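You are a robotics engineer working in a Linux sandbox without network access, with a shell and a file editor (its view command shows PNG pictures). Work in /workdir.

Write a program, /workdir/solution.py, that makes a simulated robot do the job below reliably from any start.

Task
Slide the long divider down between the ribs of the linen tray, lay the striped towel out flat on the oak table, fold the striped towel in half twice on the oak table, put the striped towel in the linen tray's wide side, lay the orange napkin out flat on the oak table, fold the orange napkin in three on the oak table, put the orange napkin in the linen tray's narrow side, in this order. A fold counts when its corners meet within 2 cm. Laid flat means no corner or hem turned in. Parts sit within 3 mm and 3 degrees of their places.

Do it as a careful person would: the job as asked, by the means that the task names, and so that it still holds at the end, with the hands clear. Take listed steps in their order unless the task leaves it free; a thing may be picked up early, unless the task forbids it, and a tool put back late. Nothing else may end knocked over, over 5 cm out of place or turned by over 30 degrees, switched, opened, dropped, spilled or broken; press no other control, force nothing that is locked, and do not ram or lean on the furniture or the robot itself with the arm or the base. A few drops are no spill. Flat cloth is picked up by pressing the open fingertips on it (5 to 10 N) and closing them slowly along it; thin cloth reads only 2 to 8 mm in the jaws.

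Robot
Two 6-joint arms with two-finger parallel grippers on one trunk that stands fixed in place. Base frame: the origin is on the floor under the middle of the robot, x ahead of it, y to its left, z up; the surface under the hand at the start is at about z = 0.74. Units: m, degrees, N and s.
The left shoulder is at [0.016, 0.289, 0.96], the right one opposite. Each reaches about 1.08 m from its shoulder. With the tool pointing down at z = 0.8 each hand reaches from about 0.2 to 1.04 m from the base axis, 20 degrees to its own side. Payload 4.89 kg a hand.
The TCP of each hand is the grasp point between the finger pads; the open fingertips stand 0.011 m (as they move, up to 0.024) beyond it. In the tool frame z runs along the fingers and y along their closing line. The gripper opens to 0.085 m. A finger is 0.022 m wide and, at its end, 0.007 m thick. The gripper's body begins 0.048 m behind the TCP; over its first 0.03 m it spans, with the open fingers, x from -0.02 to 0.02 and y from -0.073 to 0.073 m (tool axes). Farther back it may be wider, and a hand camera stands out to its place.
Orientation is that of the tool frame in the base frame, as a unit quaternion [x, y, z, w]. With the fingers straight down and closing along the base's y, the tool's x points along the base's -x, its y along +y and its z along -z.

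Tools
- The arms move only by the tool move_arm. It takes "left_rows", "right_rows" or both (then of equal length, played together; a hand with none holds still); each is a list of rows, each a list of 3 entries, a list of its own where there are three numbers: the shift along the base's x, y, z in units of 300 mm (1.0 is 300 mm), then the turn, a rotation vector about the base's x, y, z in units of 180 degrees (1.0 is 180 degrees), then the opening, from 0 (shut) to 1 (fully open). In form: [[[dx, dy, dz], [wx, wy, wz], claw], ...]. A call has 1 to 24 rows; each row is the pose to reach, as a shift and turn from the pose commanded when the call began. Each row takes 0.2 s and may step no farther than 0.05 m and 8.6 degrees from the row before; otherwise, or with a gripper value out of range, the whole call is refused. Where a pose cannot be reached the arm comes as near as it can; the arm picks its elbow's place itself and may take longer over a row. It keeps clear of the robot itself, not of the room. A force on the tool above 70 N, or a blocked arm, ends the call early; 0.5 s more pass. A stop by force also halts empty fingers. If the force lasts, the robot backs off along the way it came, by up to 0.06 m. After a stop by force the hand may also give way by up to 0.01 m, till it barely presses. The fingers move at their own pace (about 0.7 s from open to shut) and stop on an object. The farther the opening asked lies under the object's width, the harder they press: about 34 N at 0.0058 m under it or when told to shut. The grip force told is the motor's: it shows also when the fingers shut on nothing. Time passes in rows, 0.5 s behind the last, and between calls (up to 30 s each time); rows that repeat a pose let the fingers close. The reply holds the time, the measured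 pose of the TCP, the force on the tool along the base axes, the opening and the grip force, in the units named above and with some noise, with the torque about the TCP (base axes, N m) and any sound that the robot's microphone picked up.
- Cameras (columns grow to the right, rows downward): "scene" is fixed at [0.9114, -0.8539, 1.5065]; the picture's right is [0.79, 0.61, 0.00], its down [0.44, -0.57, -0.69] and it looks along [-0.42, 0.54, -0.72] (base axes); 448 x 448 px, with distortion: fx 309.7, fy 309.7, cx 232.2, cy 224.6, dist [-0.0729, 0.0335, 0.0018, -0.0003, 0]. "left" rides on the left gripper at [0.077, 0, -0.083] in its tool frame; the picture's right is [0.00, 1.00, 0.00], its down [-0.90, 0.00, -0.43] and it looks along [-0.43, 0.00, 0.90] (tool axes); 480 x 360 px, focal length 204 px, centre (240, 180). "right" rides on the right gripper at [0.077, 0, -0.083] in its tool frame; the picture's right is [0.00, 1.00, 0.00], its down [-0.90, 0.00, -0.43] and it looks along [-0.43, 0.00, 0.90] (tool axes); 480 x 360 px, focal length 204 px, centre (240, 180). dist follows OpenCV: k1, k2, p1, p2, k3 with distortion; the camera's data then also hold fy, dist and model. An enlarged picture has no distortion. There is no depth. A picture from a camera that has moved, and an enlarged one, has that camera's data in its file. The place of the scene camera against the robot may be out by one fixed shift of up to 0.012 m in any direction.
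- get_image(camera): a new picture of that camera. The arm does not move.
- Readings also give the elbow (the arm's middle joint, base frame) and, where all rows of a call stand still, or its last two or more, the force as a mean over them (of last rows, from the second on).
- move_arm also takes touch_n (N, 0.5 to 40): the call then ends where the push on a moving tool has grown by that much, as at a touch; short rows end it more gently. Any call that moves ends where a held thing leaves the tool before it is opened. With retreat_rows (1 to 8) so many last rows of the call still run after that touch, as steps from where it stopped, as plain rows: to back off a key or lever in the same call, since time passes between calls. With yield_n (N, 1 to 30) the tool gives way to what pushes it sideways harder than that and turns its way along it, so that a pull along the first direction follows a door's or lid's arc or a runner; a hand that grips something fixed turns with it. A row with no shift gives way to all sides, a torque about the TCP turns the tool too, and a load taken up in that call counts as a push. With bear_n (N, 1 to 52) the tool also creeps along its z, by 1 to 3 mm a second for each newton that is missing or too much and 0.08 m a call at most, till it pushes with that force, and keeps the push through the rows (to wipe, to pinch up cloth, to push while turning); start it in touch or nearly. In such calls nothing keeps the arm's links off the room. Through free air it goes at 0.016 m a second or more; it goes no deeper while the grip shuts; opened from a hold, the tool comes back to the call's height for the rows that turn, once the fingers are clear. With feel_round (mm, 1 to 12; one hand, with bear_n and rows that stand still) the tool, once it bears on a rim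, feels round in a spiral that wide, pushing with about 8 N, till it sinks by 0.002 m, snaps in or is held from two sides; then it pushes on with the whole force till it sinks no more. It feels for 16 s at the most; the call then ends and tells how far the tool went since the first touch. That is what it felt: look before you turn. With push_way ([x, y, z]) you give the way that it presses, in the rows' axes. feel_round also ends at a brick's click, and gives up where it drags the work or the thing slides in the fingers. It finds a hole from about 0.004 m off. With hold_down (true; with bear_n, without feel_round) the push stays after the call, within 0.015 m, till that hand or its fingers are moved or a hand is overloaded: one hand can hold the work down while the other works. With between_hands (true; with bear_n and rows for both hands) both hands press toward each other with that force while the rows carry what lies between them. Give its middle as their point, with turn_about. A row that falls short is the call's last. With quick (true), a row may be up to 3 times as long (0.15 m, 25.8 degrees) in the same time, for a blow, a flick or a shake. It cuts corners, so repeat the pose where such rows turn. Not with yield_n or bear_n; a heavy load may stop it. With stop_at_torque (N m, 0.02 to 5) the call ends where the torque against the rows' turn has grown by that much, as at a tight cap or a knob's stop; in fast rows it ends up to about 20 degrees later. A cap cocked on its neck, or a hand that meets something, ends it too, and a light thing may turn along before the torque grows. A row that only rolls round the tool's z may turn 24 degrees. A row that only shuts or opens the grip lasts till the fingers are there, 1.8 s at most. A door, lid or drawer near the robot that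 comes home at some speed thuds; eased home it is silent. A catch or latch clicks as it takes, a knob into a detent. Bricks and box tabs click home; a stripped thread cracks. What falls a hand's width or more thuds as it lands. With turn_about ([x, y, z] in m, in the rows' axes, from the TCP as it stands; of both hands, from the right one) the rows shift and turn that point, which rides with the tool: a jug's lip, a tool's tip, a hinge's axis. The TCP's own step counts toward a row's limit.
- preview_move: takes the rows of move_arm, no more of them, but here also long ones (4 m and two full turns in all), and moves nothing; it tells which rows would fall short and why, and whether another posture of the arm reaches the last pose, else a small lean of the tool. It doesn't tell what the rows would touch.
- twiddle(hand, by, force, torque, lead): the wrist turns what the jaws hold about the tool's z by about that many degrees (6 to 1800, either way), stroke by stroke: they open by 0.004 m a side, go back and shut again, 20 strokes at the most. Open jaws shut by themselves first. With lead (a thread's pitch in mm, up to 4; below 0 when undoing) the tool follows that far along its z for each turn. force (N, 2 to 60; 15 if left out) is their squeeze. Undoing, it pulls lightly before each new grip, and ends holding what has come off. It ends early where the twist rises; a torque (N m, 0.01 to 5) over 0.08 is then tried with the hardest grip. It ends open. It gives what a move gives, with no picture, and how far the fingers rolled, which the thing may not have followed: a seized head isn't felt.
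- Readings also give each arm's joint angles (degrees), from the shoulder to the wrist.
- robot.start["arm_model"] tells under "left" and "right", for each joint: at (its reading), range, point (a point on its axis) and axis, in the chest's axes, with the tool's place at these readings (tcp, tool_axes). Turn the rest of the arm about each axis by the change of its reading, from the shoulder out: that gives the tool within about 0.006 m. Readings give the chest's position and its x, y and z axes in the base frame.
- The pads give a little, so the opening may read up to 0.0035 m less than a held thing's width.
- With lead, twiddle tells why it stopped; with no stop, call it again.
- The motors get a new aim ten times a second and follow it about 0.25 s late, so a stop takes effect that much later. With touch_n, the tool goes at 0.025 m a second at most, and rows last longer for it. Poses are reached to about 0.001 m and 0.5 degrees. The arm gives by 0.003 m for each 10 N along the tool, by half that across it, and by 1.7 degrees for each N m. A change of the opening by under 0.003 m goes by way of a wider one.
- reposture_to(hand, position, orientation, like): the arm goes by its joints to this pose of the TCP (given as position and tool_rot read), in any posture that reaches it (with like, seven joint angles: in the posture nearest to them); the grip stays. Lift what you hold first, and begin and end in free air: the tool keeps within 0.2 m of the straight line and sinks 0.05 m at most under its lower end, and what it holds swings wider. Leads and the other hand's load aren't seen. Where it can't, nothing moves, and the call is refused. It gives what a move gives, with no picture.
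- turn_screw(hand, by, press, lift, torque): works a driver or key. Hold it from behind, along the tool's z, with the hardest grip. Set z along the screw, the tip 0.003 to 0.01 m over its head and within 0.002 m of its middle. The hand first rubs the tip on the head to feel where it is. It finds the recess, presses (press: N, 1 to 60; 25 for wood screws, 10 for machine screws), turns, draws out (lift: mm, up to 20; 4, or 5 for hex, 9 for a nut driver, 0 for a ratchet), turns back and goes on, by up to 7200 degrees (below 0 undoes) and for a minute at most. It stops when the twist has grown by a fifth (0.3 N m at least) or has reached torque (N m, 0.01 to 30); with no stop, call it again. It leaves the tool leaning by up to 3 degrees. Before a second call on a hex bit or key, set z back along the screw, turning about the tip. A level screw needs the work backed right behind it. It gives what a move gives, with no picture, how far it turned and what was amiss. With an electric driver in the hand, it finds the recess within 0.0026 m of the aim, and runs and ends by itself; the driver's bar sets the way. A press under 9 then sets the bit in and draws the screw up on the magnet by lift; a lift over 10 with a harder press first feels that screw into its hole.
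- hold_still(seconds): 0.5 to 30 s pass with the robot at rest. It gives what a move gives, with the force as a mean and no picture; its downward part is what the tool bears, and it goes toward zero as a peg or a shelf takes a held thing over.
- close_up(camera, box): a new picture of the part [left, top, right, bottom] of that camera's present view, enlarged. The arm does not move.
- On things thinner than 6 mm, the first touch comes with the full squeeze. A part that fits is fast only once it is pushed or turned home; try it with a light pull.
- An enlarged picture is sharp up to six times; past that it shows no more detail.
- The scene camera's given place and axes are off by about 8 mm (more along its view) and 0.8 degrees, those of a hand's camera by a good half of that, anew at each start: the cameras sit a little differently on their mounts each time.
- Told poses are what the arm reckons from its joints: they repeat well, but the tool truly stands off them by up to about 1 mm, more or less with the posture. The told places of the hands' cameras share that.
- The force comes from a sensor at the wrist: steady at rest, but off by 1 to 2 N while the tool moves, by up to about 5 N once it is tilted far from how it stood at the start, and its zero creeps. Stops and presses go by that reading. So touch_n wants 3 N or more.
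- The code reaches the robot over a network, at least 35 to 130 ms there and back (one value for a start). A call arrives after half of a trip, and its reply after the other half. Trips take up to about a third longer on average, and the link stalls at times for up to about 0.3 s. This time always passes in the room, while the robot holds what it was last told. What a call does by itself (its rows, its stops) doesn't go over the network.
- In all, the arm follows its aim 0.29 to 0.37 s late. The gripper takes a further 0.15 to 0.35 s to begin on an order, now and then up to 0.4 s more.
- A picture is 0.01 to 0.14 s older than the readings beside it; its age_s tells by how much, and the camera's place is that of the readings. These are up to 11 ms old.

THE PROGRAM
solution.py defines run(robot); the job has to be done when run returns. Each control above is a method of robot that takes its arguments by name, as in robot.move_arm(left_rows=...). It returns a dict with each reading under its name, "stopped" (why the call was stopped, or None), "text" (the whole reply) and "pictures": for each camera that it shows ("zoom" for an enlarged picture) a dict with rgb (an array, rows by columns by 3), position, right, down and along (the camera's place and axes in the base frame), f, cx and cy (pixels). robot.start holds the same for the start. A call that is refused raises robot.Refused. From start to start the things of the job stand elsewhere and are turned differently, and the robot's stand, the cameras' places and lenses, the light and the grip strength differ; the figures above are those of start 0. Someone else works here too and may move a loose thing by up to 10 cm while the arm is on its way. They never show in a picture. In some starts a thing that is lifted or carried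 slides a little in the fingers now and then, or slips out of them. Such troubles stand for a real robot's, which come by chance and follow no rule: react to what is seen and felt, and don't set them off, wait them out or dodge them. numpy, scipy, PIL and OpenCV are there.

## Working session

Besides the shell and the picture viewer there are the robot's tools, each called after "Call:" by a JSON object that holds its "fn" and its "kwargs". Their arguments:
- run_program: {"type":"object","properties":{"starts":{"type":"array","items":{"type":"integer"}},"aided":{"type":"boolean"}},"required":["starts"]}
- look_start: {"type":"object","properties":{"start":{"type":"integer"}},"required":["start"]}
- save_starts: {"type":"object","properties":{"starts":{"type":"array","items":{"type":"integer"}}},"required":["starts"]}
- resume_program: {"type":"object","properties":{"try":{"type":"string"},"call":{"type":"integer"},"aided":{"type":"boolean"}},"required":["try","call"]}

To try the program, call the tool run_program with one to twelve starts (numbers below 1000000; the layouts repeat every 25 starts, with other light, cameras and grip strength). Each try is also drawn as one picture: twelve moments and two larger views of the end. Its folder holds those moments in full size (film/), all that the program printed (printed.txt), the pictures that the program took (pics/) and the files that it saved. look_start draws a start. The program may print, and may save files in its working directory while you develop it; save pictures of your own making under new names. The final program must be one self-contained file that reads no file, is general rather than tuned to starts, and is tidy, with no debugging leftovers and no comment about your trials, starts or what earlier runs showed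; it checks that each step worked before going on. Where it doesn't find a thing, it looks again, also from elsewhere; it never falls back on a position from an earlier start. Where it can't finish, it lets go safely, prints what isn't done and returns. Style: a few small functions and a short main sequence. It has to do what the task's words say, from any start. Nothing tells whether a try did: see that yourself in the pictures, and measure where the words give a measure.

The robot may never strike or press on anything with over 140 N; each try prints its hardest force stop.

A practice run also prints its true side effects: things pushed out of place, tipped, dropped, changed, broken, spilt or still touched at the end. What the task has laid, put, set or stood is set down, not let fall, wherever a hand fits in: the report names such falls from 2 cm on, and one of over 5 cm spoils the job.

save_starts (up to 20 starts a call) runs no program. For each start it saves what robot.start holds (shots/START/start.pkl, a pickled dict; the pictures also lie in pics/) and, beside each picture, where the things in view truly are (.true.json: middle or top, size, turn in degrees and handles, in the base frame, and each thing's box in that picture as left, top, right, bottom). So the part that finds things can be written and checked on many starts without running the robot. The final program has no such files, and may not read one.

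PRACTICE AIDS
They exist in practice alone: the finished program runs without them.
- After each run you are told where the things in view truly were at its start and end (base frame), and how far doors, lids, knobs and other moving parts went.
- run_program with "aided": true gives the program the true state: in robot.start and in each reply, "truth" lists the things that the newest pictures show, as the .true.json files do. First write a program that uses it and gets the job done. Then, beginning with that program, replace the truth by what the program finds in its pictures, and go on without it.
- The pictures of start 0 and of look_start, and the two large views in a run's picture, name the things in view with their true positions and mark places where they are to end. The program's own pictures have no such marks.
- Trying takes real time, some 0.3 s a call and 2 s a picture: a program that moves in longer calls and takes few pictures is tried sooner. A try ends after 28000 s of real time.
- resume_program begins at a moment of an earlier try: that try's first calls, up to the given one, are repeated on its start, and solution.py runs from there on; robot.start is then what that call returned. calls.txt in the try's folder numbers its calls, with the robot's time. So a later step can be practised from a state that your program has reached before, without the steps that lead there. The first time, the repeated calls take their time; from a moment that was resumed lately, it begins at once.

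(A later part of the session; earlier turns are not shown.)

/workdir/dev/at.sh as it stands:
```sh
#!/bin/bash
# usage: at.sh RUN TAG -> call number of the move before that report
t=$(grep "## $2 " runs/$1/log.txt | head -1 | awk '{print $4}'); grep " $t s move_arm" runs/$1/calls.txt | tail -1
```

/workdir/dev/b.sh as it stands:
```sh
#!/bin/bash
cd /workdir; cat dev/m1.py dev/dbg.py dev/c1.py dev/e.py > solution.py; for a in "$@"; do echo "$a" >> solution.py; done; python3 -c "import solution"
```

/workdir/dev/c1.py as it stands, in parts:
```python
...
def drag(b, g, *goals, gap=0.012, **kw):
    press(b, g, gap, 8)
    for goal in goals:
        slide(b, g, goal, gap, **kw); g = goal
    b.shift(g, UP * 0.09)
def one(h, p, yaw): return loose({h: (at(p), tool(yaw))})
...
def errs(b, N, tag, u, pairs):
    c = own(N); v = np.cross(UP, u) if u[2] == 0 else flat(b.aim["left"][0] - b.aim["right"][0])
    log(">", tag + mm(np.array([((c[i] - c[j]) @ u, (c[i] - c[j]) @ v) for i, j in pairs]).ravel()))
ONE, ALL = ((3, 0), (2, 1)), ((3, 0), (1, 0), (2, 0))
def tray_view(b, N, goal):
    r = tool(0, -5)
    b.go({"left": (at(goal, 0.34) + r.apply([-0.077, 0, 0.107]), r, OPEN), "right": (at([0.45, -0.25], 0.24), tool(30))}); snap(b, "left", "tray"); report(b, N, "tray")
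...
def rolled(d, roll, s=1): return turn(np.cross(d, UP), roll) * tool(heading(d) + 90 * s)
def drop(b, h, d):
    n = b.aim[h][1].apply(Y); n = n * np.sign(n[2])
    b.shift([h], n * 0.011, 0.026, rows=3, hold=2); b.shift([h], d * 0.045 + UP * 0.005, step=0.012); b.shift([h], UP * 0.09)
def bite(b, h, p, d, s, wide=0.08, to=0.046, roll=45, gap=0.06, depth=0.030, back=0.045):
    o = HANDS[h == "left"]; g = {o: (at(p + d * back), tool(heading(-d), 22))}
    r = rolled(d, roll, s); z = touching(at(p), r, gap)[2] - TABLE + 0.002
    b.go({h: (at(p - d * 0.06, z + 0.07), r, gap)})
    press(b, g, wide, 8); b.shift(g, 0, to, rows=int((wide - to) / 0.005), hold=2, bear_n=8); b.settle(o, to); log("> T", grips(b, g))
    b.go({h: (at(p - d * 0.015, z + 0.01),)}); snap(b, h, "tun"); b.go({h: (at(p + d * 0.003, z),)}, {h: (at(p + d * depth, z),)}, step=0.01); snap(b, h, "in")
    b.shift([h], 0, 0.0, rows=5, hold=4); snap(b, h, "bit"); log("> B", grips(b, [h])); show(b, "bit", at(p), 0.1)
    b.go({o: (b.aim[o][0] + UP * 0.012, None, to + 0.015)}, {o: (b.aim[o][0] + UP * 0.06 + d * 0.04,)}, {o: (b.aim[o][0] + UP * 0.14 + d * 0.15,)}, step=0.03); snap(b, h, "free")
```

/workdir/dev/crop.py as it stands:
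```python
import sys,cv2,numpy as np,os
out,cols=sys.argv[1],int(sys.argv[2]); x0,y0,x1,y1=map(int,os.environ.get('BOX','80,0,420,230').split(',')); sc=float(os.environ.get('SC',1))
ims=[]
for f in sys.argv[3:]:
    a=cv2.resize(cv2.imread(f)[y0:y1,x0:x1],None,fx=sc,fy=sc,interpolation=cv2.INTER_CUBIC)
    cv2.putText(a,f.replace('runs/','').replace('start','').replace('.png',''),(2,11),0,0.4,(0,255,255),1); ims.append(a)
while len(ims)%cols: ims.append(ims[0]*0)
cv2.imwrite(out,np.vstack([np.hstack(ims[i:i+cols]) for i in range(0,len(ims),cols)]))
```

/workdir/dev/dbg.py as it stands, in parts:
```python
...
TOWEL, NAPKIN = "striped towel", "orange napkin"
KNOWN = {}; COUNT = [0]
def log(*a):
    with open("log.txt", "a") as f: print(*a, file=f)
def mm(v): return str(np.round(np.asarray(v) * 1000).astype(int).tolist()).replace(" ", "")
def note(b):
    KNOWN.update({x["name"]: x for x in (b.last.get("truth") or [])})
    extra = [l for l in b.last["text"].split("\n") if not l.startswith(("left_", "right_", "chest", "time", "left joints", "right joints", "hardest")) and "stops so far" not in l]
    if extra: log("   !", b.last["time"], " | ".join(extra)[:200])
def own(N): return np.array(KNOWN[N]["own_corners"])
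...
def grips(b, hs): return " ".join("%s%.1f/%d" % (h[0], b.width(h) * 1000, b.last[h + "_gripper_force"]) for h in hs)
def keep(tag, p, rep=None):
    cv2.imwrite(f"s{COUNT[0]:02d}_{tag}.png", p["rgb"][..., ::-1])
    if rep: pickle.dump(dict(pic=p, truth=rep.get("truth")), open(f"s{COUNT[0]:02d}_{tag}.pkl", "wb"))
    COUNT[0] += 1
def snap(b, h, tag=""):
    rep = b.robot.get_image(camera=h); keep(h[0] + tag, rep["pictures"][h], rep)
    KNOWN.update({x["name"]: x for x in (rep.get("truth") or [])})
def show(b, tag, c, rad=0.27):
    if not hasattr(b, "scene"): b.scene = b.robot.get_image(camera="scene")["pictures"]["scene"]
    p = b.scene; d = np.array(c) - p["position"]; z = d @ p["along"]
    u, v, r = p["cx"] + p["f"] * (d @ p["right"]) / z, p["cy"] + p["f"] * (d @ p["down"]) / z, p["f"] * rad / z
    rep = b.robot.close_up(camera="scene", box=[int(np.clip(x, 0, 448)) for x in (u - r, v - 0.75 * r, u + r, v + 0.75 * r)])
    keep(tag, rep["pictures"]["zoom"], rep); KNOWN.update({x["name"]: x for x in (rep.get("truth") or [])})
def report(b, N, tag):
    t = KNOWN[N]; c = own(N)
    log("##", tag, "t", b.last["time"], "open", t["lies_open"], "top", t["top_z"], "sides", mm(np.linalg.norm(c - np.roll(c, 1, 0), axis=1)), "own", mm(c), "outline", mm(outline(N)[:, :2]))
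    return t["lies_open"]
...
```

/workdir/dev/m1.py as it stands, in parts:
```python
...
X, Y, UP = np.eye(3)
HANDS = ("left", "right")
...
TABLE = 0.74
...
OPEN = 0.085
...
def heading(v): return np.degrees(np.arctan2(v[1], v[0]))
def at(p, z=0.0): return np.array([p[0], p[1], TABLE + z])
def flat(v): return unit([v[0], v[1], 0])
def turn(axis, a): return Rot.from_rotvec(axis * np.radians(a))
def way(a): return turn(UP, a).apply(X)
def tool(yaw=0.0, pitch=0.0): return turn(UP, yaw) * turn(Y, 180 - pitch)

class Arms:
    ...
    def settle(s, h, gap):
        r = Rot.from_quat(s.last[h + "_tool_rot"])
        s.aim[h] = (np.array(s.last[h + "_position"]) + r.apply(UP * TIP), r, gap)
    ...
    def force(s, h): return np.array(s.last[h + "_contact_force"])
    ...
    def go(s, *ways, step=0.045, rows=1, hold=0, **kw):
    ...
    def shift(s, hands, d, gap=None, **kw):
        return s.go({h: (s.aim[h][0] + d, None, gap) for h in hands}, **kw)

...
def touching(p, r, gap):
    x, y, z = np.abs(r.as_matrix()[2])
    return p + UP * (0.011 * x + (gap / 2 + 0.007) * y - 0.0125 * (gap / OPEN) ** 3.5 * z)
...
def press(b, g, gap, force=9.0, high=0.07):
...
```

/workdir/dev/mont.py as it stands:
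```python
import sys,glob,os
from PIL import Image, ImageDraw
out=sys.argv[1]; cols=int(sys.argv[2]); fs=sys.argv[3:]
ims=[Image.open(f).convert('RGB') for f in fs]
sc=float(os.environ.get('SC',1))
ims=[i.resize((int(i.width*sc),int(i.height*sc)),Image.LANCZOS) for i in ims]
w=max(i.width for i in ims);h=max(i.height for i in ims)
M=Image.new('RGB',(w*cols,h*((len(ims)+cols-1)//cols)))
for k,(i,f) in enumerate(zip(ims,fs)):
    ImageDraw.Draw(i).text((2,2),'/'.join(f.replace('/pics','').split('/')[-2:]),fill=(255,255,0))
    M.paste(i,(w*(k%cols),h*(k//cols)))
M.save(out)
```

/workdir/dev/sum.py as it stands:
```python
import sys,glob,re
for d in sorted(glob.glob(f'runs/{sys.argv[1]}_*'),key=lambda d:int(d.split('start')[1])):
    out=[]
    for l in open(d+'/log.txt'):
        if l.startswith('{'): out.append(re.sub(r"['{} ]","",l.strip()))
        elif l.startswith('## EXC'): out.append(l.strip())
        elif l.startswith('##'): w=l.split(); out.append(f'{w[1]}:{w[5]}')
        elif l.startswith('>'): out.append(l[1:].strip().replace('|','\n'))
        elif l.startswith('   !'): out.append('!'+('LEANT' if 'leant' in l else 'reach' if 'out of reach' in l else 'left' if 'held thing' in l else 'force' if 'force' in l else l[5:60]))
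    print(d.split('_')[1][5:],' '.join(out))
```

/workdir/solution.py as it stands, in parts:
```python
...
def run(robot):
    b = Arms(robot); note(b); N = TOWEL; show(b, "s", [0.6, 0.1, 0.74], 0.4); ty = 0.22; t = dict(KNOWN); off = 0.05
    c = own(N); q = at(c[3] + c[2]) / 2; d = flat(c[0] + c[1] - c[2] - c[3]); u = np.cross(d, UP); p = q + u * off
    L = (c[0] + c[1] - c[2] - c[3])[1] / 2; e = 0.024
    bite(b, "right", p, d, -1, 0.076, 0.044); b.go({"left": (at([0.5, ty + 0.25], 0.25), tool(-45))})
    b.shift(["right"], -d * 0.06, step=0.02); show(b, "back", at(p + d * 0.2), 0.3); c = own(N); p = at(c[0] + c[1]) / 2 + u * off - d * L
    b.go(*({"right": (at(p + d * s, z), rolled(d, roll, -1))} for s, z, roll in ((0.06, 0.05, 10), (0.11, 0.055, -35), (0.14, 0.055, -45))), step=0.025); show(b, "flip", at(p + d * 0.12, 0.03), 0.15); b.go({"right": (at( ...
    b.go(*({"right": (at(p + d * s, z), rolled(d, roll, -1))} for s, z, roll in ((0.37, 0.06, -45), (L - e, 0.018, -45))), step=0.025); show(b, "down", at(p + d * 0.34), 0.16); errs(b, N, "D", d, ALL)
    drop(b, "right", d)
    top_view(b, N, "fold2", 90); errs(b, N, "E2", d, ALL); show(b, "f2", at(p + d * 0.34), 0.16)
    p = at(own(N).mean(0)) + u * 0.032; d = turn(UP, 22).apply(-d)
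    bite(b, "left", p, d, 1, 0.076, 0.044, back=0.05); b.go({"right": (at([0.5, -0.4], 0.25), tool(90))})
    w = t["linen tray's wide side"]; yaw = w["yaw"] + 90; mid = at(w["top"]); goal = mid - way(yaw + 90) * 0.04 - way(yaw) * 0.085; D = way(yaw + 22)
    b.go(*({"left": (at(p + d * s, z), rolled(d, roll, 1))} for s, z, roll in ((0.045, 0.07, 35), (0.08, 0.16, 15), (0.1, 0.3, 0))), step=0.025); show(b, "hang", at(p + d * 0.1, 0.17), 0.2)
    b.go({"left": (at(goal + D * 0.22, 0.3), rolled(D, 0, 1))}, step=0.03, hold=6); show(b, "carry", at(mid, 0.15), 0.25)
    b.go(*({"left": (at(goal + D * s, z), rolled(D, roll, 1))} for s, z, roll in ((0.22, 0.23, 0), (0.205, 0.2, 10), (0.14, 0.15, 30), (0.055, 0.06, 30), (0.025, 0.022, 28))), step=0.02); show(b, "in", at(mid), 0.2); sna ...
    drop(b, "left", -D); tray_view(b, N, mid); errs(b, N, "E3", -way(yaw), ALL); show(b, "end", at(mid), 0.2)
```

Call:
{"fn": "resume_program", "kwargs": {"try": "028_start2", "call": 58, "aided": true}}

```text
start 2: the program ran to its end; ended at 194 s after 60 calls; force stops 0; side effects: none; picture: runs/033_start2/film.png
truly, at the start (base frame, m): linen tray middle [0.662, 0.382, 0.762], turned -88.0 degrees; long divider middle [0.684, 0.641, 0.777], turned 2.0 degrees; striped towel middle [0.83, -0.22, 0.745], its own corners [[0.747, -0.079, 0.741], [0.749, -0.364, 0.741], [0.952, -0.356, 0.741], [0.918, -0.072, 0.741]], 48% lying open; oak table top [0.63, 0.22, 0.74], turned -90.0 degrees; linen tray's wide side top [0.66, 0.453, 0.745], turned -88.0 degrees; orange napkin middle [0.849, 0.046, 0.744], its own corners [[0.712, 0.045, 0.741], [0.965, -0.018, 0.741], [0.994, 0.108, 0.741], [0.734, 0.134, 0.741]], 52% lying open; linen tray's narrow side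 top [0.665, 0.281, 0.745], turned -88.0 degrees; divider stand middle [0.684, 0.641, 0.755], turned 2.0 degrees
truly, at the end (base frame, m): linen tray middle [0.662, 0.382, 0.762], turned -88.0 degrees; long divider middle [0.684, 0.641, 0.777], turned 2.0 degrees; striped towel middle [0.662, 0.459, 0.759], its own corners [[0.671, 0.388, 0.746], [0.556, 0.412, 0.746], [0.571, 0.394, 0.746], [0.754, 0.38, 0.746]], 23% lying open; oak table top [0.63, 0.22, 0.74], turned -90.0 degrees; linen tray's wide side top [0.66, 0.453, 0.745], turned -88.0 degrees; orange napkin middle [0.849, 0.046, 0.744], its own corners [[0.712, 0.045, 0.741], [0.965, -0.018, 0.741], [0.994, 0.108, 0.741], [0.734, 0.134, 0.741]], 52% lying open; linen tray's narrow side top [0.665, 0.281, 0.745], turned -88.0 degrees; divider stand middle [0.684, 0.641, 0.755], turned 2.0 degrees; teal t-shirt middle [0.439, -0.559, 0.773], its own corners (two of the hem, then the upper outer ends) [[0.484, -0.553, 0.743], [0.443, -0.547, 0.741], [0.392, -0.487, 0.741], [0.458, -0.661, 0.741]], the middle of its top edge [0.385, -0.573, 0.747], 21% lying open
```

```bash
cd /workdir; python3 dev/sum.py 033; R=runs/033_start2; SC=0.62 python3 dev/mont.py pics/m033.png 5 $R/s*_{flip,top,down,f2,ltun,lfree,hang,carry,in,end}.png
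```

```text
2 T l44.8/0 B r1.5/19 D[-237,54,-7,2,-16,-7] fold2:0.34 E2[-237,54,-7,2,-11,-3] T r43.3/3 B l6.5/8 tray:0.23 E3[-83,11,114,-28,100,-9]
```

View /workdir/pics/m033.png

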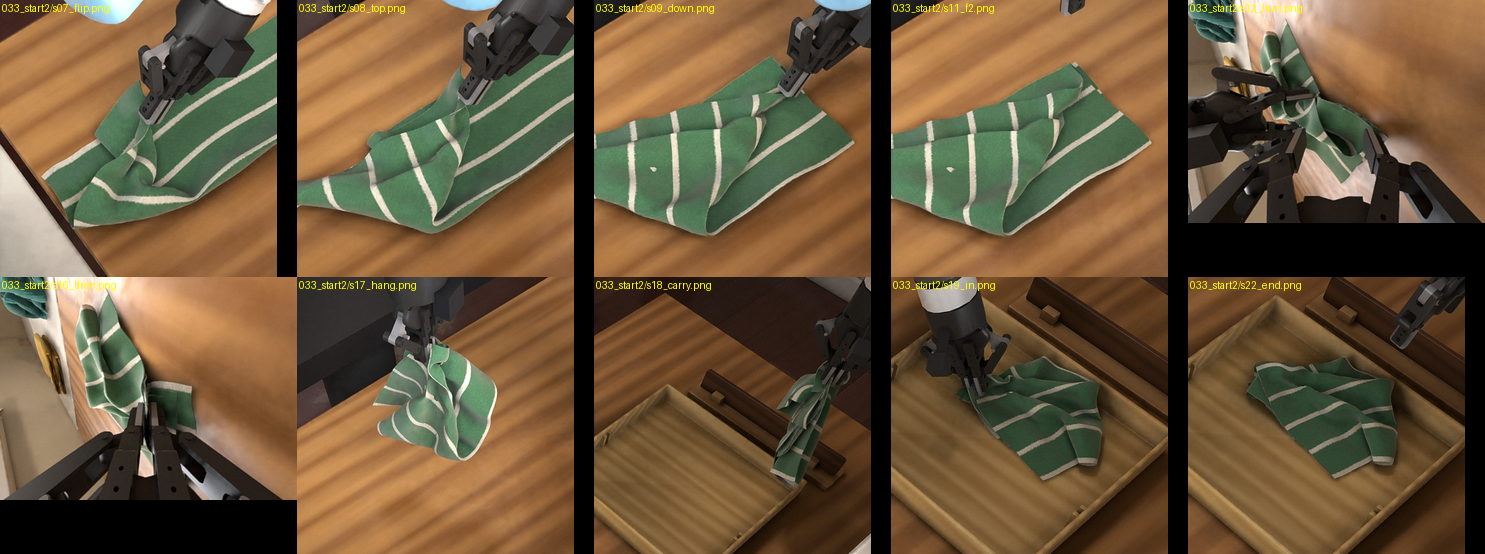

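```bash
cd /workdir; BOX=150,110,330,290 SC=2 python3 dev/crop.py pics/c033.png 4 runs/03[0-3]_start2/s01*.png runs/03[0-3]_start2/s02*.png runs/03[0-3]_start2/s05*.png
```

```text
(no output)
```

View /workdir/pics/c033.png

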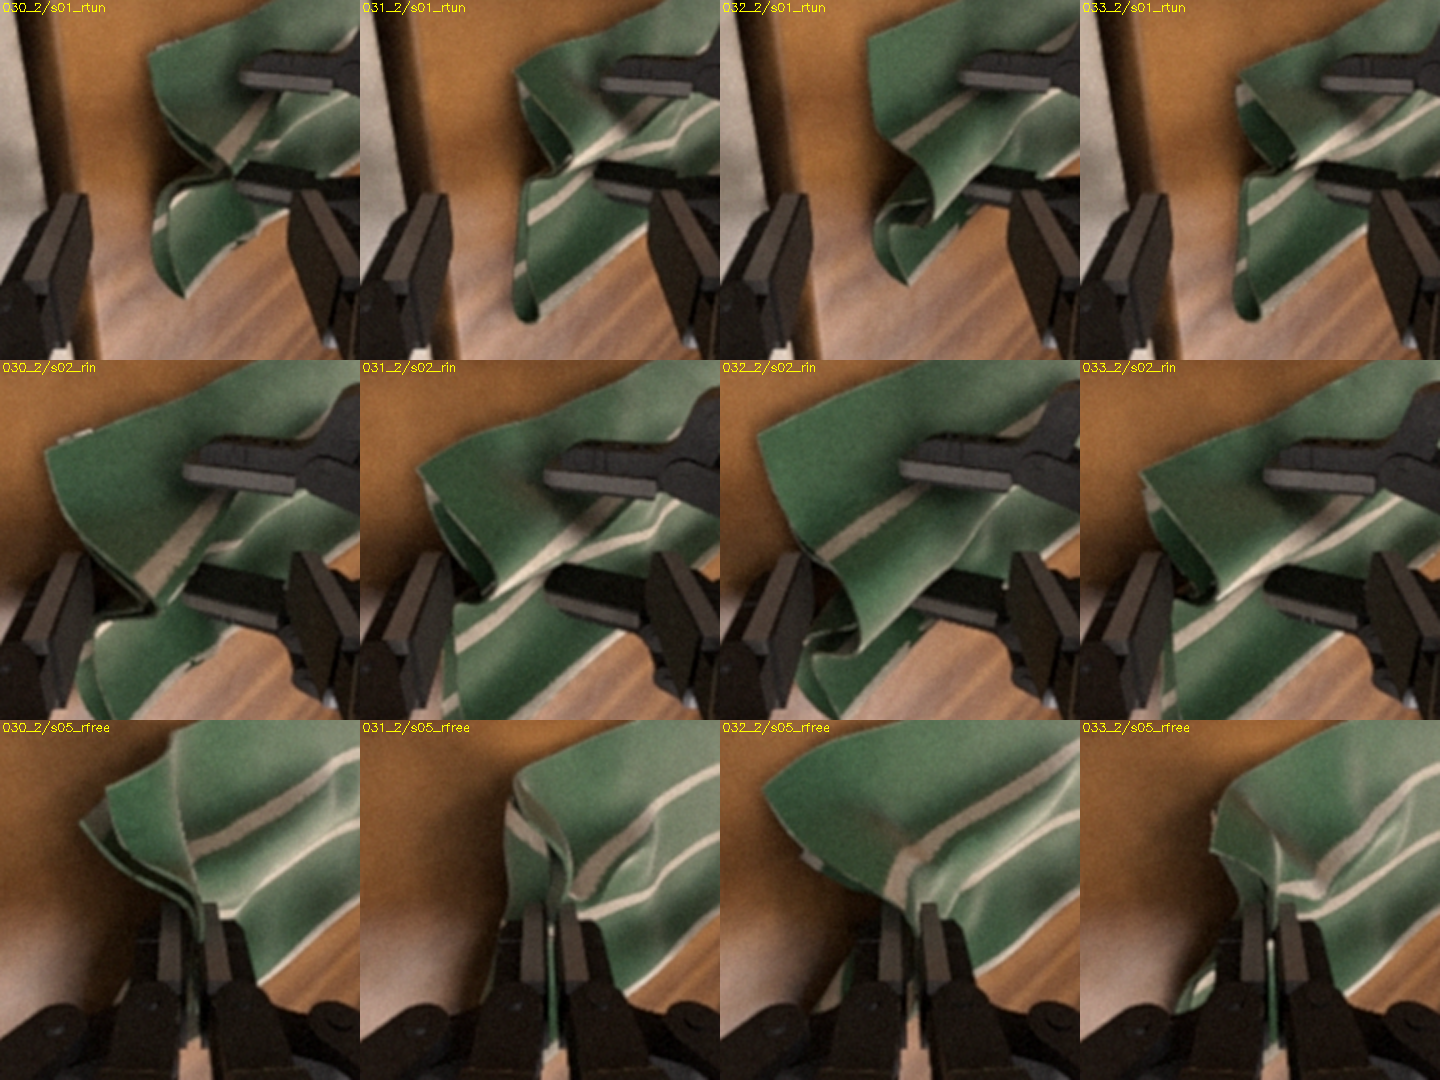

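```bash
cd /workdir; cp dev/e.py dev/e33.py; dev/at.sh 032_start2 fold2; cat > dev/e.py <<'EOF'
def run(robot):
    b = Arms(robot); note(b); N = TOWEL; show(b, "s", [0.5, -0.08, 0.74], 0.2); u = X; d0 = -Y
    for off, slant, back in ((0.0585, 0, 0.04), (0.03, 25, 0.055), (0.0, 45, 0.07), (0.045, 0, 0.04)):
        p = at(own(N).mean(0)) + u * off; d = turn(UP, slant).apply(d0); o = "right"
        g = {o: (at(p + d * back), tool(heading(-d), 22))}; r = tool(heading(d), 25)
        b.go({"left": (at(p - d * 0.12, 0.13), r, OPEN), o: (at(p + d * 0.1, 0.1), g[o][1])})
        press(b, g, OPEN, 8); b.shift(g, 0, 0.056, rows=6, hold=2, bear_n=8); b.settle(o, 0.056)
        rep = b.robot.close_up(camera="left", box=[170, 110, 310, 250]); keep("z", rep["pictures"]["zoom"]); show(b, "t", at(p + d * 0.03), 0.08); errs(b, N, "Z", UP, ALL); log("> z", mm(own(N)[:, 2] - TABLE))
        b.shift(g, 0, OPEN, rows=6, hold=2, bear_n=8); b.settle(o, OPEN); b.shift(g, UP * 0.08); show(b, "r", at(p + d * 0.03), 0.08); errs(b, N, "E", Y, ALL)
EOF
dev/b.sh
```

```text
88 143.9 s move_arm
```

Call:
{"fn": "resume_program", "kwargs": {"try": "032_start2", "call": 88, "aided": true}}

```text
start 2: the program ran to its end; ended at 205 s after 45 calls; force stops 0; side effects: none; picture: runs/034_start2/film.png
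truly, at the start (base frame, m): linen tray middle [0.662, 0.382, 0.762], turned -88.0 degrees; long divider middle [0.684, 0.641, 0.777], turned 2.0 degrees; striped towel middle [0.83, -0.22, 0.745], its own corners [[0.747, -0.079, 0.741], [0.749, -0.364, 0.741], [0.952, -0.356, 0.741], [0.918, -0.072, 0.741]], 48% lying open; oak table top [0.63, 0.22, 0.74], turned -90.0 degrees; linen tray's wide side top [0.66, 0.453, 0.745], turned -88.0 degrees; orange napkin middle [0.849, 0.046, 0.744], its own corners [[0.712, 0.045, 0.741], [0.965, -0.018, 0.741], [0.994, 0.108, 0.741], [0.734, 0.134, 0.741]], 52% lying open; linen tray's narrow side top [0.665, 0.281, 0.745], turned -88.0 degrees; divider stand middle [0.684, 0.641, 0.755], turned 2.0 degrees
truly, at the end (base frame, m): linen tray middle [0.662, 0.382, 0.762], turned -88.0 degrees; long divider middle [0.684, 0.641, 0.777], turned 2.0 degrees; striped towel middle [0.485, -0.074, 0.746], its own corners [[0.423, 0.034, 0.741], [0.419, 0.029, 0.742], [0.417, 0.029, 0.743], [0.411, 0.025, 0.746]], 26% lying open; oak table top [0.63, 0.22, 0.74], turned -90.0 degrees; linen tray's wide side top [0.66, 0.453, 0.745], turned -88.0 degrees; orange napkin middle [0.849, 0.046, 0.744], its own corners [[0.712, 0.045, 0.741], [0.965, -0.018, 0.741], [0.994, 0.108, 0.741], [0.734, 0.134, 0.741]], 52% lying open; linen tray's narrow side top [0.665, 0.281, 0.745], turned -88.0 degrees
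```

```bash
cd /workdir; python3 dev/sum.py 034; R=runs/034_start2; SC=0.65 python3 dev/mont.py pics/m034.png 4 $R/s*_{z,t,r}.png
```

```text
2 Z[5,-8,1,-6,3,-5] z [1,2,4,6] E[-9,-4,-7,3,-7,0] Z[6,-9,2,-5,5,-4] z [1,3,6,7] E[-7,-2,-6,3,-4,0] Z[27,-15,15,-6,17,-5] z [5,20,22,32] E[-14,6,-9,6,-7,4] Z[5,-9,2,-4,3,-3] z [1,3,4,6] E[-9,12,-5,4,-5,6]
```

View /workdir/pics/m034.png

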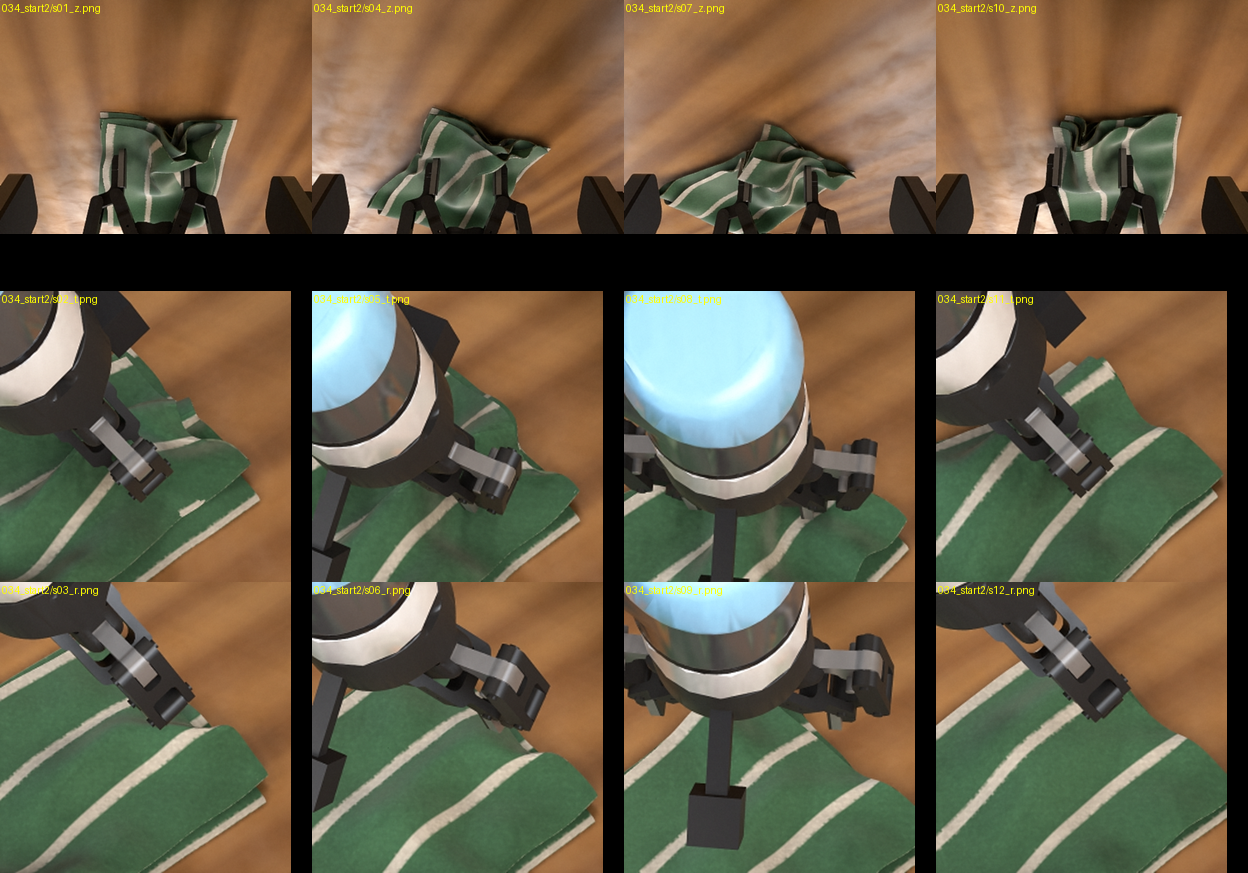

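```bash
cd /workdir; python3 - <<'EOF'
s=open('dev/c1.py').read()
s=s[:s.index('def bite')]+'''def bite(b, h, p, d, s, wide=OPEN, to=0.046, roll=48, gap=0.048, depth=0.028, back=0.030):
    o = HANDS[h == "left"]; g = {o: (at(p + d * back), tool(heading(-d), 30))}
    r = rolled(d, roll, s); z = touching(at(p), r, gap)[2] - TABLE + 0.001
    b.go({h: (at(p - d * 0.06, z + 0.07), r, gap), o: (at(p + d * 0.08, 0.1), g[o][1], wide)})
    press(b, g, wide, 8); b.shift(g, 0, to, rows=int((wide - to) / 0.005), hold=2, bear_n=8, push_way=[0, 0, -1]); b.settle(o, to); log("> T", grips(b, g), mm(b.aim[o][0] - g[o][0]))
    b.go({h: (at(p - d * 0.015, z + 0.01),)}); snap(b, h, "tun"); b.go({h: (at(p + d * 0.003, z),)}, {h: (at(p + d * depth, z),)}, step=0.01); snap(b, h, "in"); log("> f", mm(b.force(h) / 1000))
    b.shift([h], 0, 0.0, rows=5, hold=5)
    b.go({o: (b.aim[o][0] + UP * 0.012, None, to + 0.015)}, {o: (b.aim[o][0] + UP * 0.06 + d * 0.04,)}, {o: (b.aim[o][0] + UP * 0.12 + d * 0.12,)}, step=0.03); log("> B", grips(b, [h]))
'''
open('dev/c1.py','w').write(s)
s=open('dev/e33.py').read()
open('dev/e.py','w').write('''def run(robot):
    b = Arms(robot); note(b); N = TOWEL; show(b, "s", [0.6, 0.1, 0.74], 0.4); u = X; d = -Y; t = dict(KNOWN)
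    for off in (0.068, 0.05, 0.0585):
        p = at(own(N)[:2].mean(0)) + u * off
        bite(b, "left", p, d, 1); b.shift(["left"], UP * 0.025); snap(b, "left", "up"); log("> z", mm(own(N)[:, 2] - TABLE))
        if off == 0.0585: break
        b.go({"left": (at(p + d * 0.02, 0.016),)}, step=0.02); drop(b, "left", -d); snap(b, "left", "back"); errs(b, N, "E", Y, ALL)
    b.go({"right": (at([0.5, -0.4], 0.25), tool(90))})
    w = t["linen tray's wide side"]; yaw = w["yaw"] + 90; mid = at(w["top"]); goal = mid - way(yaw + 90) * 0.014 - way(yaw) * 0.085; D = way(yaw)
'''+s[s.index('    b.go(*({"left": (at(p + d * s'):])
EOF
dev/b.sh
```

```text
(no output)
```

Call:
{"fn": "resume_program", "kwargs": {"try": "032_start2", "call": 88, "aided": true}}

```text
start 2: the program ran to its end; ended at 244 s after 67 calls; force stops 0; side effects: none; picture: runs/035_start2/film.png
truly, at the start (base frame, m): linen tray middle [0.662, 0.382, 0.762], turned -88.0 degrees; long divider middle [0.684, 0.641, 0.777], turned 2.0 degrees; striped towel middle [0.83, -0.22, 0.745], its own corners [[0.747, -0.079, 0.741], [0.749, -0.364, 0.741], [0.952, -0.356, 0.741], [0.918, -0.072, 0.741]], 48% lying open; oak table top [0.63, 0.22, 0.74], turned -90.0 degrees; linen tray's wide side top [0.66, 0.453, 0.745], turned -88.0 degrees; orange napkin middle [0.849, 0.046, 0.744], its own corners [[0.712, 0.045, 0.741], [0.965, -0.018, 0.741], [0.994, 0.108, 0.741], [0.734, 0.134, 0.741]], 52% lying open; linen tray's narrow side top [0.665, 0.281, 0.745], turned -88.0 degrees; divider stand middle [0.684, 0.641, 0.755], turned 2.0 degrees
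truly, at the end (base frame, m): linen tray middle [0.662, 0.382, 0.762], turned -88.0 degrees; long divider middle [0.684, 0.641, 0.777], turned 2.0 degrees; striped towel middle [0.723, 0.397, 0.756], its own corners [[0.789, 0.225, 0.746], [0.805, 0.241, 0.756], [0.583, 0.376, 0.752], [0.591, 0.345, 0.749]], 35% lying open; oak table top [0.63, 0.22, 0.74], turned -90.0 degrees; linen tray's wide side top [0.66, 0.453, 0.745], turned -88.0 degrees; orange napkin middle [0.849, 0.046, 0.744], its own corners [[0.712, 0.045, 0.741], [0.965, -0.018, 0.741], [0.994, 0.108, 0.741], [0.735, 0.135, 0.741]], 52% lying open; linen tray's narrow side top [0.665, 0.281, 0.745], turned -88.0 degrees; divider stand middle [0.684, 0.641, 0.755], turned 2.0 degrees; teal t-shirt middle [0.439, -0.559, 0.773], its own corners (two of the hem, then the upper outer ends) [[0.484, -0.553, 0.743], [0.443, -0.547, 0.741], [0.392, -0.487, 0.741], [0.458, -0.661, 0.741]], the middle of its top edge [0.385, -0.573, 0.747], 21% lying open
```

```bash
cd /workdir; python3 dev/sum.py 035; R=runs/035_start2; BOX=140,100,340,290 SC=1.5 python3 dev/crop.py pics/c035.png 5 $R/s*_{ltun,lup}.png; SC=0.62 python3 dev/mont.py pics/m035.png 4 $R/s*_{hang,carry,in,end}.png; python3 - <<'EOF'
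from PIL import Image
a,b=Image.open('/workdir/pics/c035.png'),Image.open('/workdir/pics/m035.png'); a.paste(b,(300,285)); a.save('/workdir/pics/c035.png')
EOF
```

```text
2 T r46.7/1 [0,-1,6] f [2,5,0] B l4.2/7 z [1,33,33,40] E[-5,26,-2,6,1,12] T r44.8/3 [0,0,7] f [1,4,0] B l6.5/11 z [1,27,24,27] E[4,30,0,2,4,15] T r46.7/1 [1,0,6] f [2,3,0] B l12.2/18 z [1,3,45,41] tray:0.35 E3[194,-127,-17,-15,201,-158]
```

View /workdir/pics/c035.png

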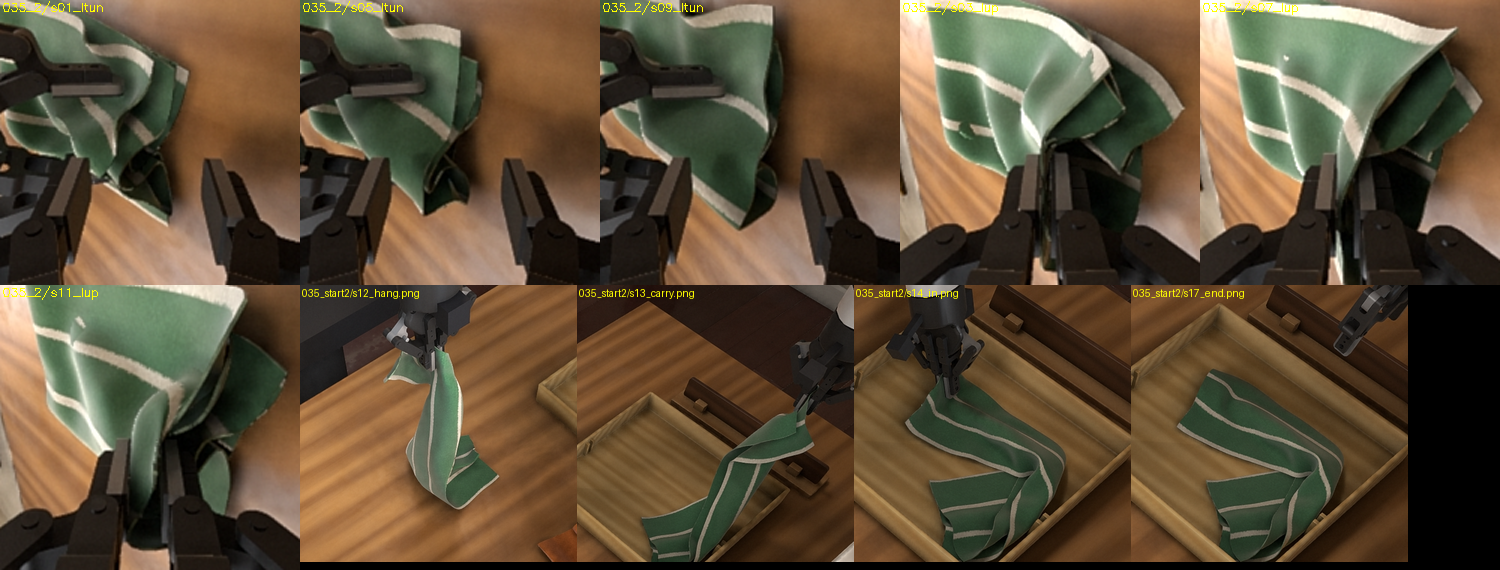

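```bash
cd /workdir; ls runs/007_start0 | head -30 | tr '\n' ' '; SC=0.8 python3 dev/mont.py pics/m.png 4 shots/{0,9,11,4}/pics/000_scene.png runs/007_start{0,9,22,4}/00_leftover.png 2>&1 | tail -1; ls shots/0/pics
```

```text
00_leftover.pkl 01_rightover.pkl 02_lefttray.pkl 03_rightover.pkl 04_lefttray.pkl 05_lefttray.pkl 06_lefttray.pkl 07_leftdiv.pkl 08_leftzdiv.pkl 09_leftzdiv.pkl 10_righttray.pkl 11_righttray.pkl 12_righttray.pkl 13_righttray.pkl 14_lefthover.pkl 15_leftgrip.pkl 16_leftlift.pkl 17_rightlift.pkl 18_leftabove.pkl 19_rightabove.pkl 20_leftin.pkl 21_rightin.pkl calls.txt film film.png pics printed.txt solution.py FileNotFoundError: [Errno 2] No such file or directory: 'runs/007_start0/00_leftover.png'
000_left.json
000_left.png
000_left.true.json
000_right.json
000_right.png
000_right.true.json
000_scene.json
000_scene.png
000_scene.true.json
```

```bash
cd /workdir; python3 - <<'EOF'
import pickle,cv2,numpy as np
d=pickle.load(open('runs/007_start0/00_leftover.pkl','rb')); print(type(d), list(d)[:30] if isinstance(d,dict) else len(d))
EOF
ls runs/007_start0/pics | head; SC=0.8 python3 dev/mont.py pics/m.png 4 shots/{3,9,11,4}/pics/000_scene.png $(for s in 0 9 22 4; do ls runs/007_start$s/pics/*left.png | sed -n 1p; done)
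```

```text
<class 'dict'> ['stopped', 'text', 'taken', 'truth', 'pictures']
000_left.json
000_left.png
000_right.json
000_right.png
000_scene.json
000_scene.png
002_left.json
002_left.png
003_right.json
003_right.png
```

View /workdir/pics/m.png

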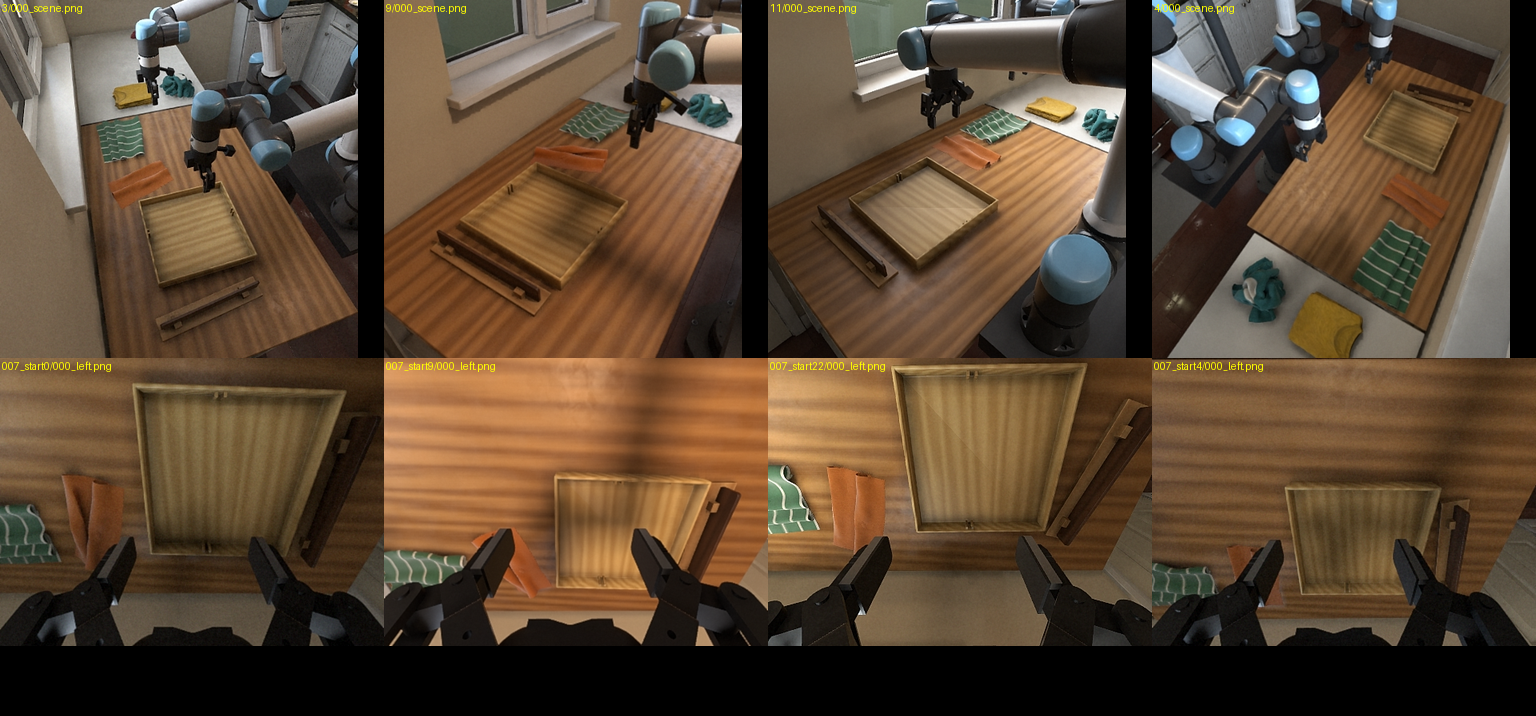

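```bash
cd /workdir; cat >> dev/c1.py <<'EOF'
def tow(b, h, p, a, stops, gap=0.07, tail=0.12, off=0):
    g, q = [one(h, p, a + off)], p - way(a) * tail
    for s in stops:
        for p in np.linspace(p, s, int(np.linalg.norm(s - p) / 0.03) + 2)[1:]:
            d = flat(p - q); q = p - d * tail; g.append(one(h, p, heading(d) + off))
    drag(b, *g, gap=gap)
def jaw(p, z, d, roll, s, gap):
    r = rolled(d, roll, s); n = turn(np.cross(d, UP), roll).apply(d)
    return at(p, z) + n * gap / 2 + r.apply(UP) * 0.0125 * (gap / OPEN) ** 3.5, r, gap
def edge_bite(b, e, s=1, gap=0.066):
    def J(y, z): return {"left": jaw(e - Y * y, z, -Y, 55, s, gap)}
    b.go(J(-0.06, 0.08), J(-0.05, -0.026)); b.go(J(-0.005, -0.026), step=0.015); snap(b, "left", "e1")
    b.go(J(-0.004, -0.003), J(-0.001, 0.004), step=0.008); snap(b, "left", "e2")
    b.shift(["left"], 0, 0.0, rows=6, hold=6); snap(b, "left", "e3"); log("> B", grips(b, ["left"]))
EOF
cat > dev/e.py <<'EOF'
def run(robot):
    b = Arms(robot); note(b); N = TOWEL; show(b, "s", [0.6, 0.1, 0.74], 0.4); t = dict(KNOWN); tx, ty = 0.63, 0.22; d = -Y
    b.go({"right": (at([0.5, -0.4], 0.25), tool(90)), "left": (at([0.45, 0.15], 0.15), tool(-90))})
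    p = at(own(N).mean(0)) + X * 0.066 - Y * 0.04; x = tx - 0.285
    tow(b, "left", p, 90, [at([x, ty - 0.08]), at([x, ty + 0.6 - 0.04 + 0.022])], off=-180); snap(b, "left", "towed"); errs(b, N, "E", Y, ALL); report(b, N, "towed")
    p = at([own(N)[:, 0].mean() + 0.05, ty + 0.6]); edge_bite(b, p)
    w = t["linen tray's wide side"]; yaw = w["yaw"] + 90; mid = at(w["top"]); goal = mid - way(yaw + 90) * 0.02 - way(yaw) * 0.085; D = way(yaw + 8)
    b.go(*({"left": (at(p + d * s, z), rolled(d, roll, 1))} for s, z, roll in ((0.03, 0.07, 35), (0.06, 0.16, 15), (0.08, 0.3, 0))), step=0.025); show(b, "hang", at(p + d * 0.1, 0.17), 0.2); errs(b, N, "H", UP, ALL)
    b.go({"left": (at(goal + D * 0.22, 0.3), rolled(D, 0, 1))}, step=0.03, hold=8); show(b, "carry", at(mid, 0.15), 0.25)
    b.go(*({"left": (at(goal + D * s, z), rolled(D, roll, 1))} for s, z, roll in ((0.22, 0.23, 0), (0.205, 0.2, 10), (0.14, 0.15, 30), (0.055, 0.06, 30), (0.025, 0.022, 28))), step=0.02); show(b, "in", at(mid), 0.2); snap(b, "left", "in")
    drop(b, "left", -D); tray_view(b, N, mid); errs(b, N, "E3", -way(yaw), ALL); show(b, "end", at(mid), 0.2)
EOF
dev/b.sh
```

```text
(no output)
```

Call:
{"fn": "resume_program", "kwargs": {"try": "032_start2", "call": 88, "aided": true}}

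```text
start 2: the program ran to its end; ended at 218 s after 60 calls; force stops 0; side effects: none; picture: runs/036_start2/film.png
truly, at the start (base frame, m): linen tray middle [0.662, 0.382, 0.762], turned -88.0 degrees; long divider middle [0.684, 0.641, 0.777], turned 2.0 degrees; striped towel middle [0.83, -0.22, 0.745], its own corners [[0.747, -0.079, 0.741], [0.749, -0.364, 0.741], [0.952, -0.356, 0.741], [0.918, -0.072, 0.741]], 48% lying open; oak table top [0.63, 0.22, 0.74], turned -90.0 degrees; linen tray's wide side top [0.66, 0.453, 0.745], turned -88.0 degrees; orange napkin middle [0.849, 0.046, 0.744], its own corners [[0.712, 0.045, 0.741], [0.965, -0.018, 0.741], [0.994, 0.108, 0.741], [0.734, 0.134, 0.741]], 52% lying open; linen tray's narrow side top [0.665, 0.281, 0.745], turned -88.0 degrees; divider stand middle [0.684, 0.641, 0.755], turned 2.0 degrees
truly, at the end (base frame, m): linen tray middle [0.662, 0.382, 0.762], turned -88.0 degrees; long divider middle [0.684, 0.641, 0.777], turned 2.0 degrees; striped towel middle [0.668, 0.582, 0.782], its own corners [[0.492, 0.629, 0.788], [0.564, 0.715, 0.741], [0.649, 0.522, 0.749], [0.622, 0.405, 0.751]], 37% lying open; oak table top [0.63, 0.22, 0.74], turned -90.0 degrees; linen tray's wide side top [0.66, 0.453, 0.745], turned -88.0 degrees; orange napkin middle [0.849, 0.046, 0.744], its own corners [[0.712, 0.045, 0.741], [0.965, -0.018, 0.741], [0.994, 0.108, 0.741], [0.734, 0.134, 0.741]], 52% lying open; linen tray's narrow side top [0.665, 0.281, 0.745], turned -88.0 degrees; divider stand middle [0.684, 0.641, 0.755], turned 2.0 degrees; teal t-shirt middle [0.439, -0.559, 0.773], its own corners (two of the hem, then the upper outer ends) [[0.484, -0.553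, 0.743], [0.443, -0.547, 0.741], [0.392, -0.487, 0.741], [0.458, -0.661, 0.741]], the middle of its top edge [0.385, -0.573, 0.747], 21% lying open
```

```bash
cd /workdir; python3 dev/sum.py 036; R=runs/036_start2; SC=0.62 python3 dev/mont.py pics/m.png 5 $R/s0[1-9]*.png $R/s1*.png
```

```text
2 !left !left E[-5,-8,-7,0,-6,-2] towed:0.27 B l1.5/20 H[284,-53,2,-7,99,28] tray:0.37 E3[-122,228,-75,-83,-153,112]
```

View /workdir/pics/m.png

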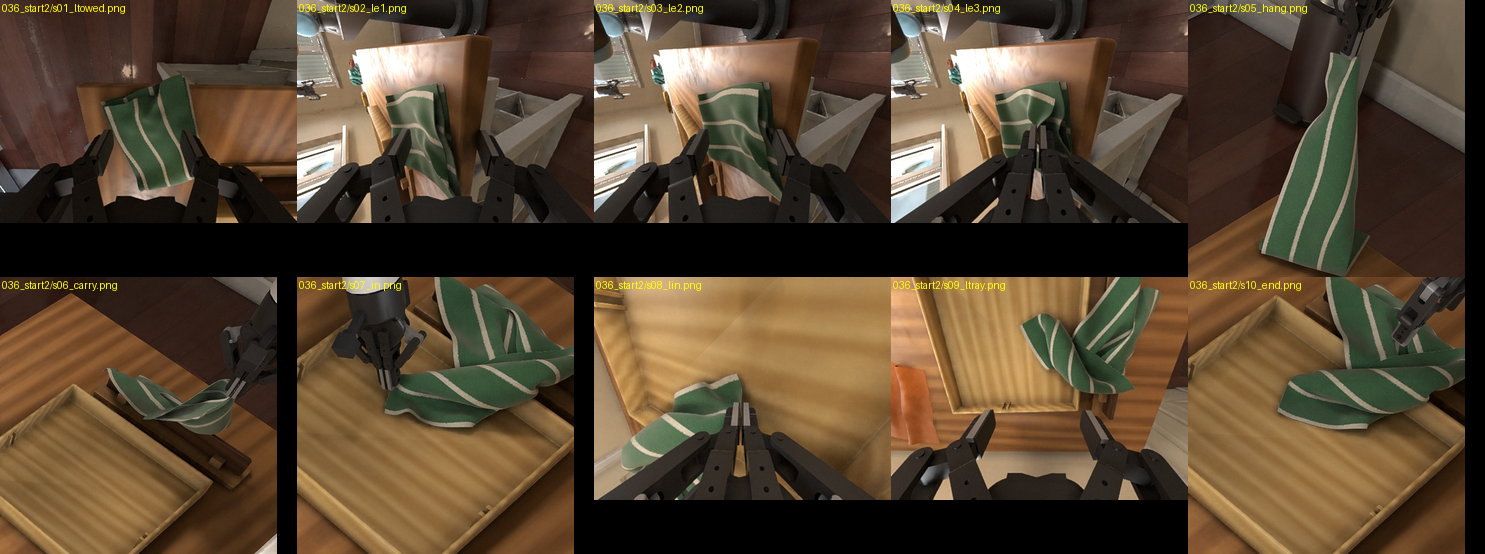

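```bash
cd /workdir; grep -v '^>' runs/036_start2/log.txt | cut -c1-230 | head -3; sed -n '92,135p' runs/036_start2/calls.txt | awk '{printf "%s:%s ",$1,$2}'; R=runs/036_start2; python3 dev/mont.py pics/m.png 3 $R/s01*.png $R/s02*.png $(ls $R/pics/*scene.png | head -1)
```

```text
   ! 164.9 stopped in row 1 (left hand): the held thing left the tool; the commanded pose is now the measured one
   ! 181.2 stopped in row 2 (left hand): the held thing left the tool; the commanded pose is now the measured one
## towed t 182.3 open 0.27 top 0.775 sides [12,7,3,7] own [[267,803,741],[267,796,743],[269,797,745],[275,798,748]] outline [[267,803],[335,593],[472,657],[395,852]]
92:149.2 93:152.4 94:153.5 95:154.9 96:155.8 97:156.6 98:157.4 99:158.3 100:159.1 101:160.0 102:161.0 103:161.9 104:162.7 105:163.6 106:164.9 107:165.8 108:166.6 109:167.4 110:168.3 111:169.1 112:170.0 113:170.8 114:171.7 115:172.5 116:173.4 117:174.3 118:175.1 119:176.0 120:176.8 121:177.7 122:178.5 123:179.4 124:180.2 125:181.2 126:182.3 127:182.4 128:186.8 129:188.1 130:188.1 131:190.2 132:190.2 133:194.7 134:194.8 135:198.1 
```

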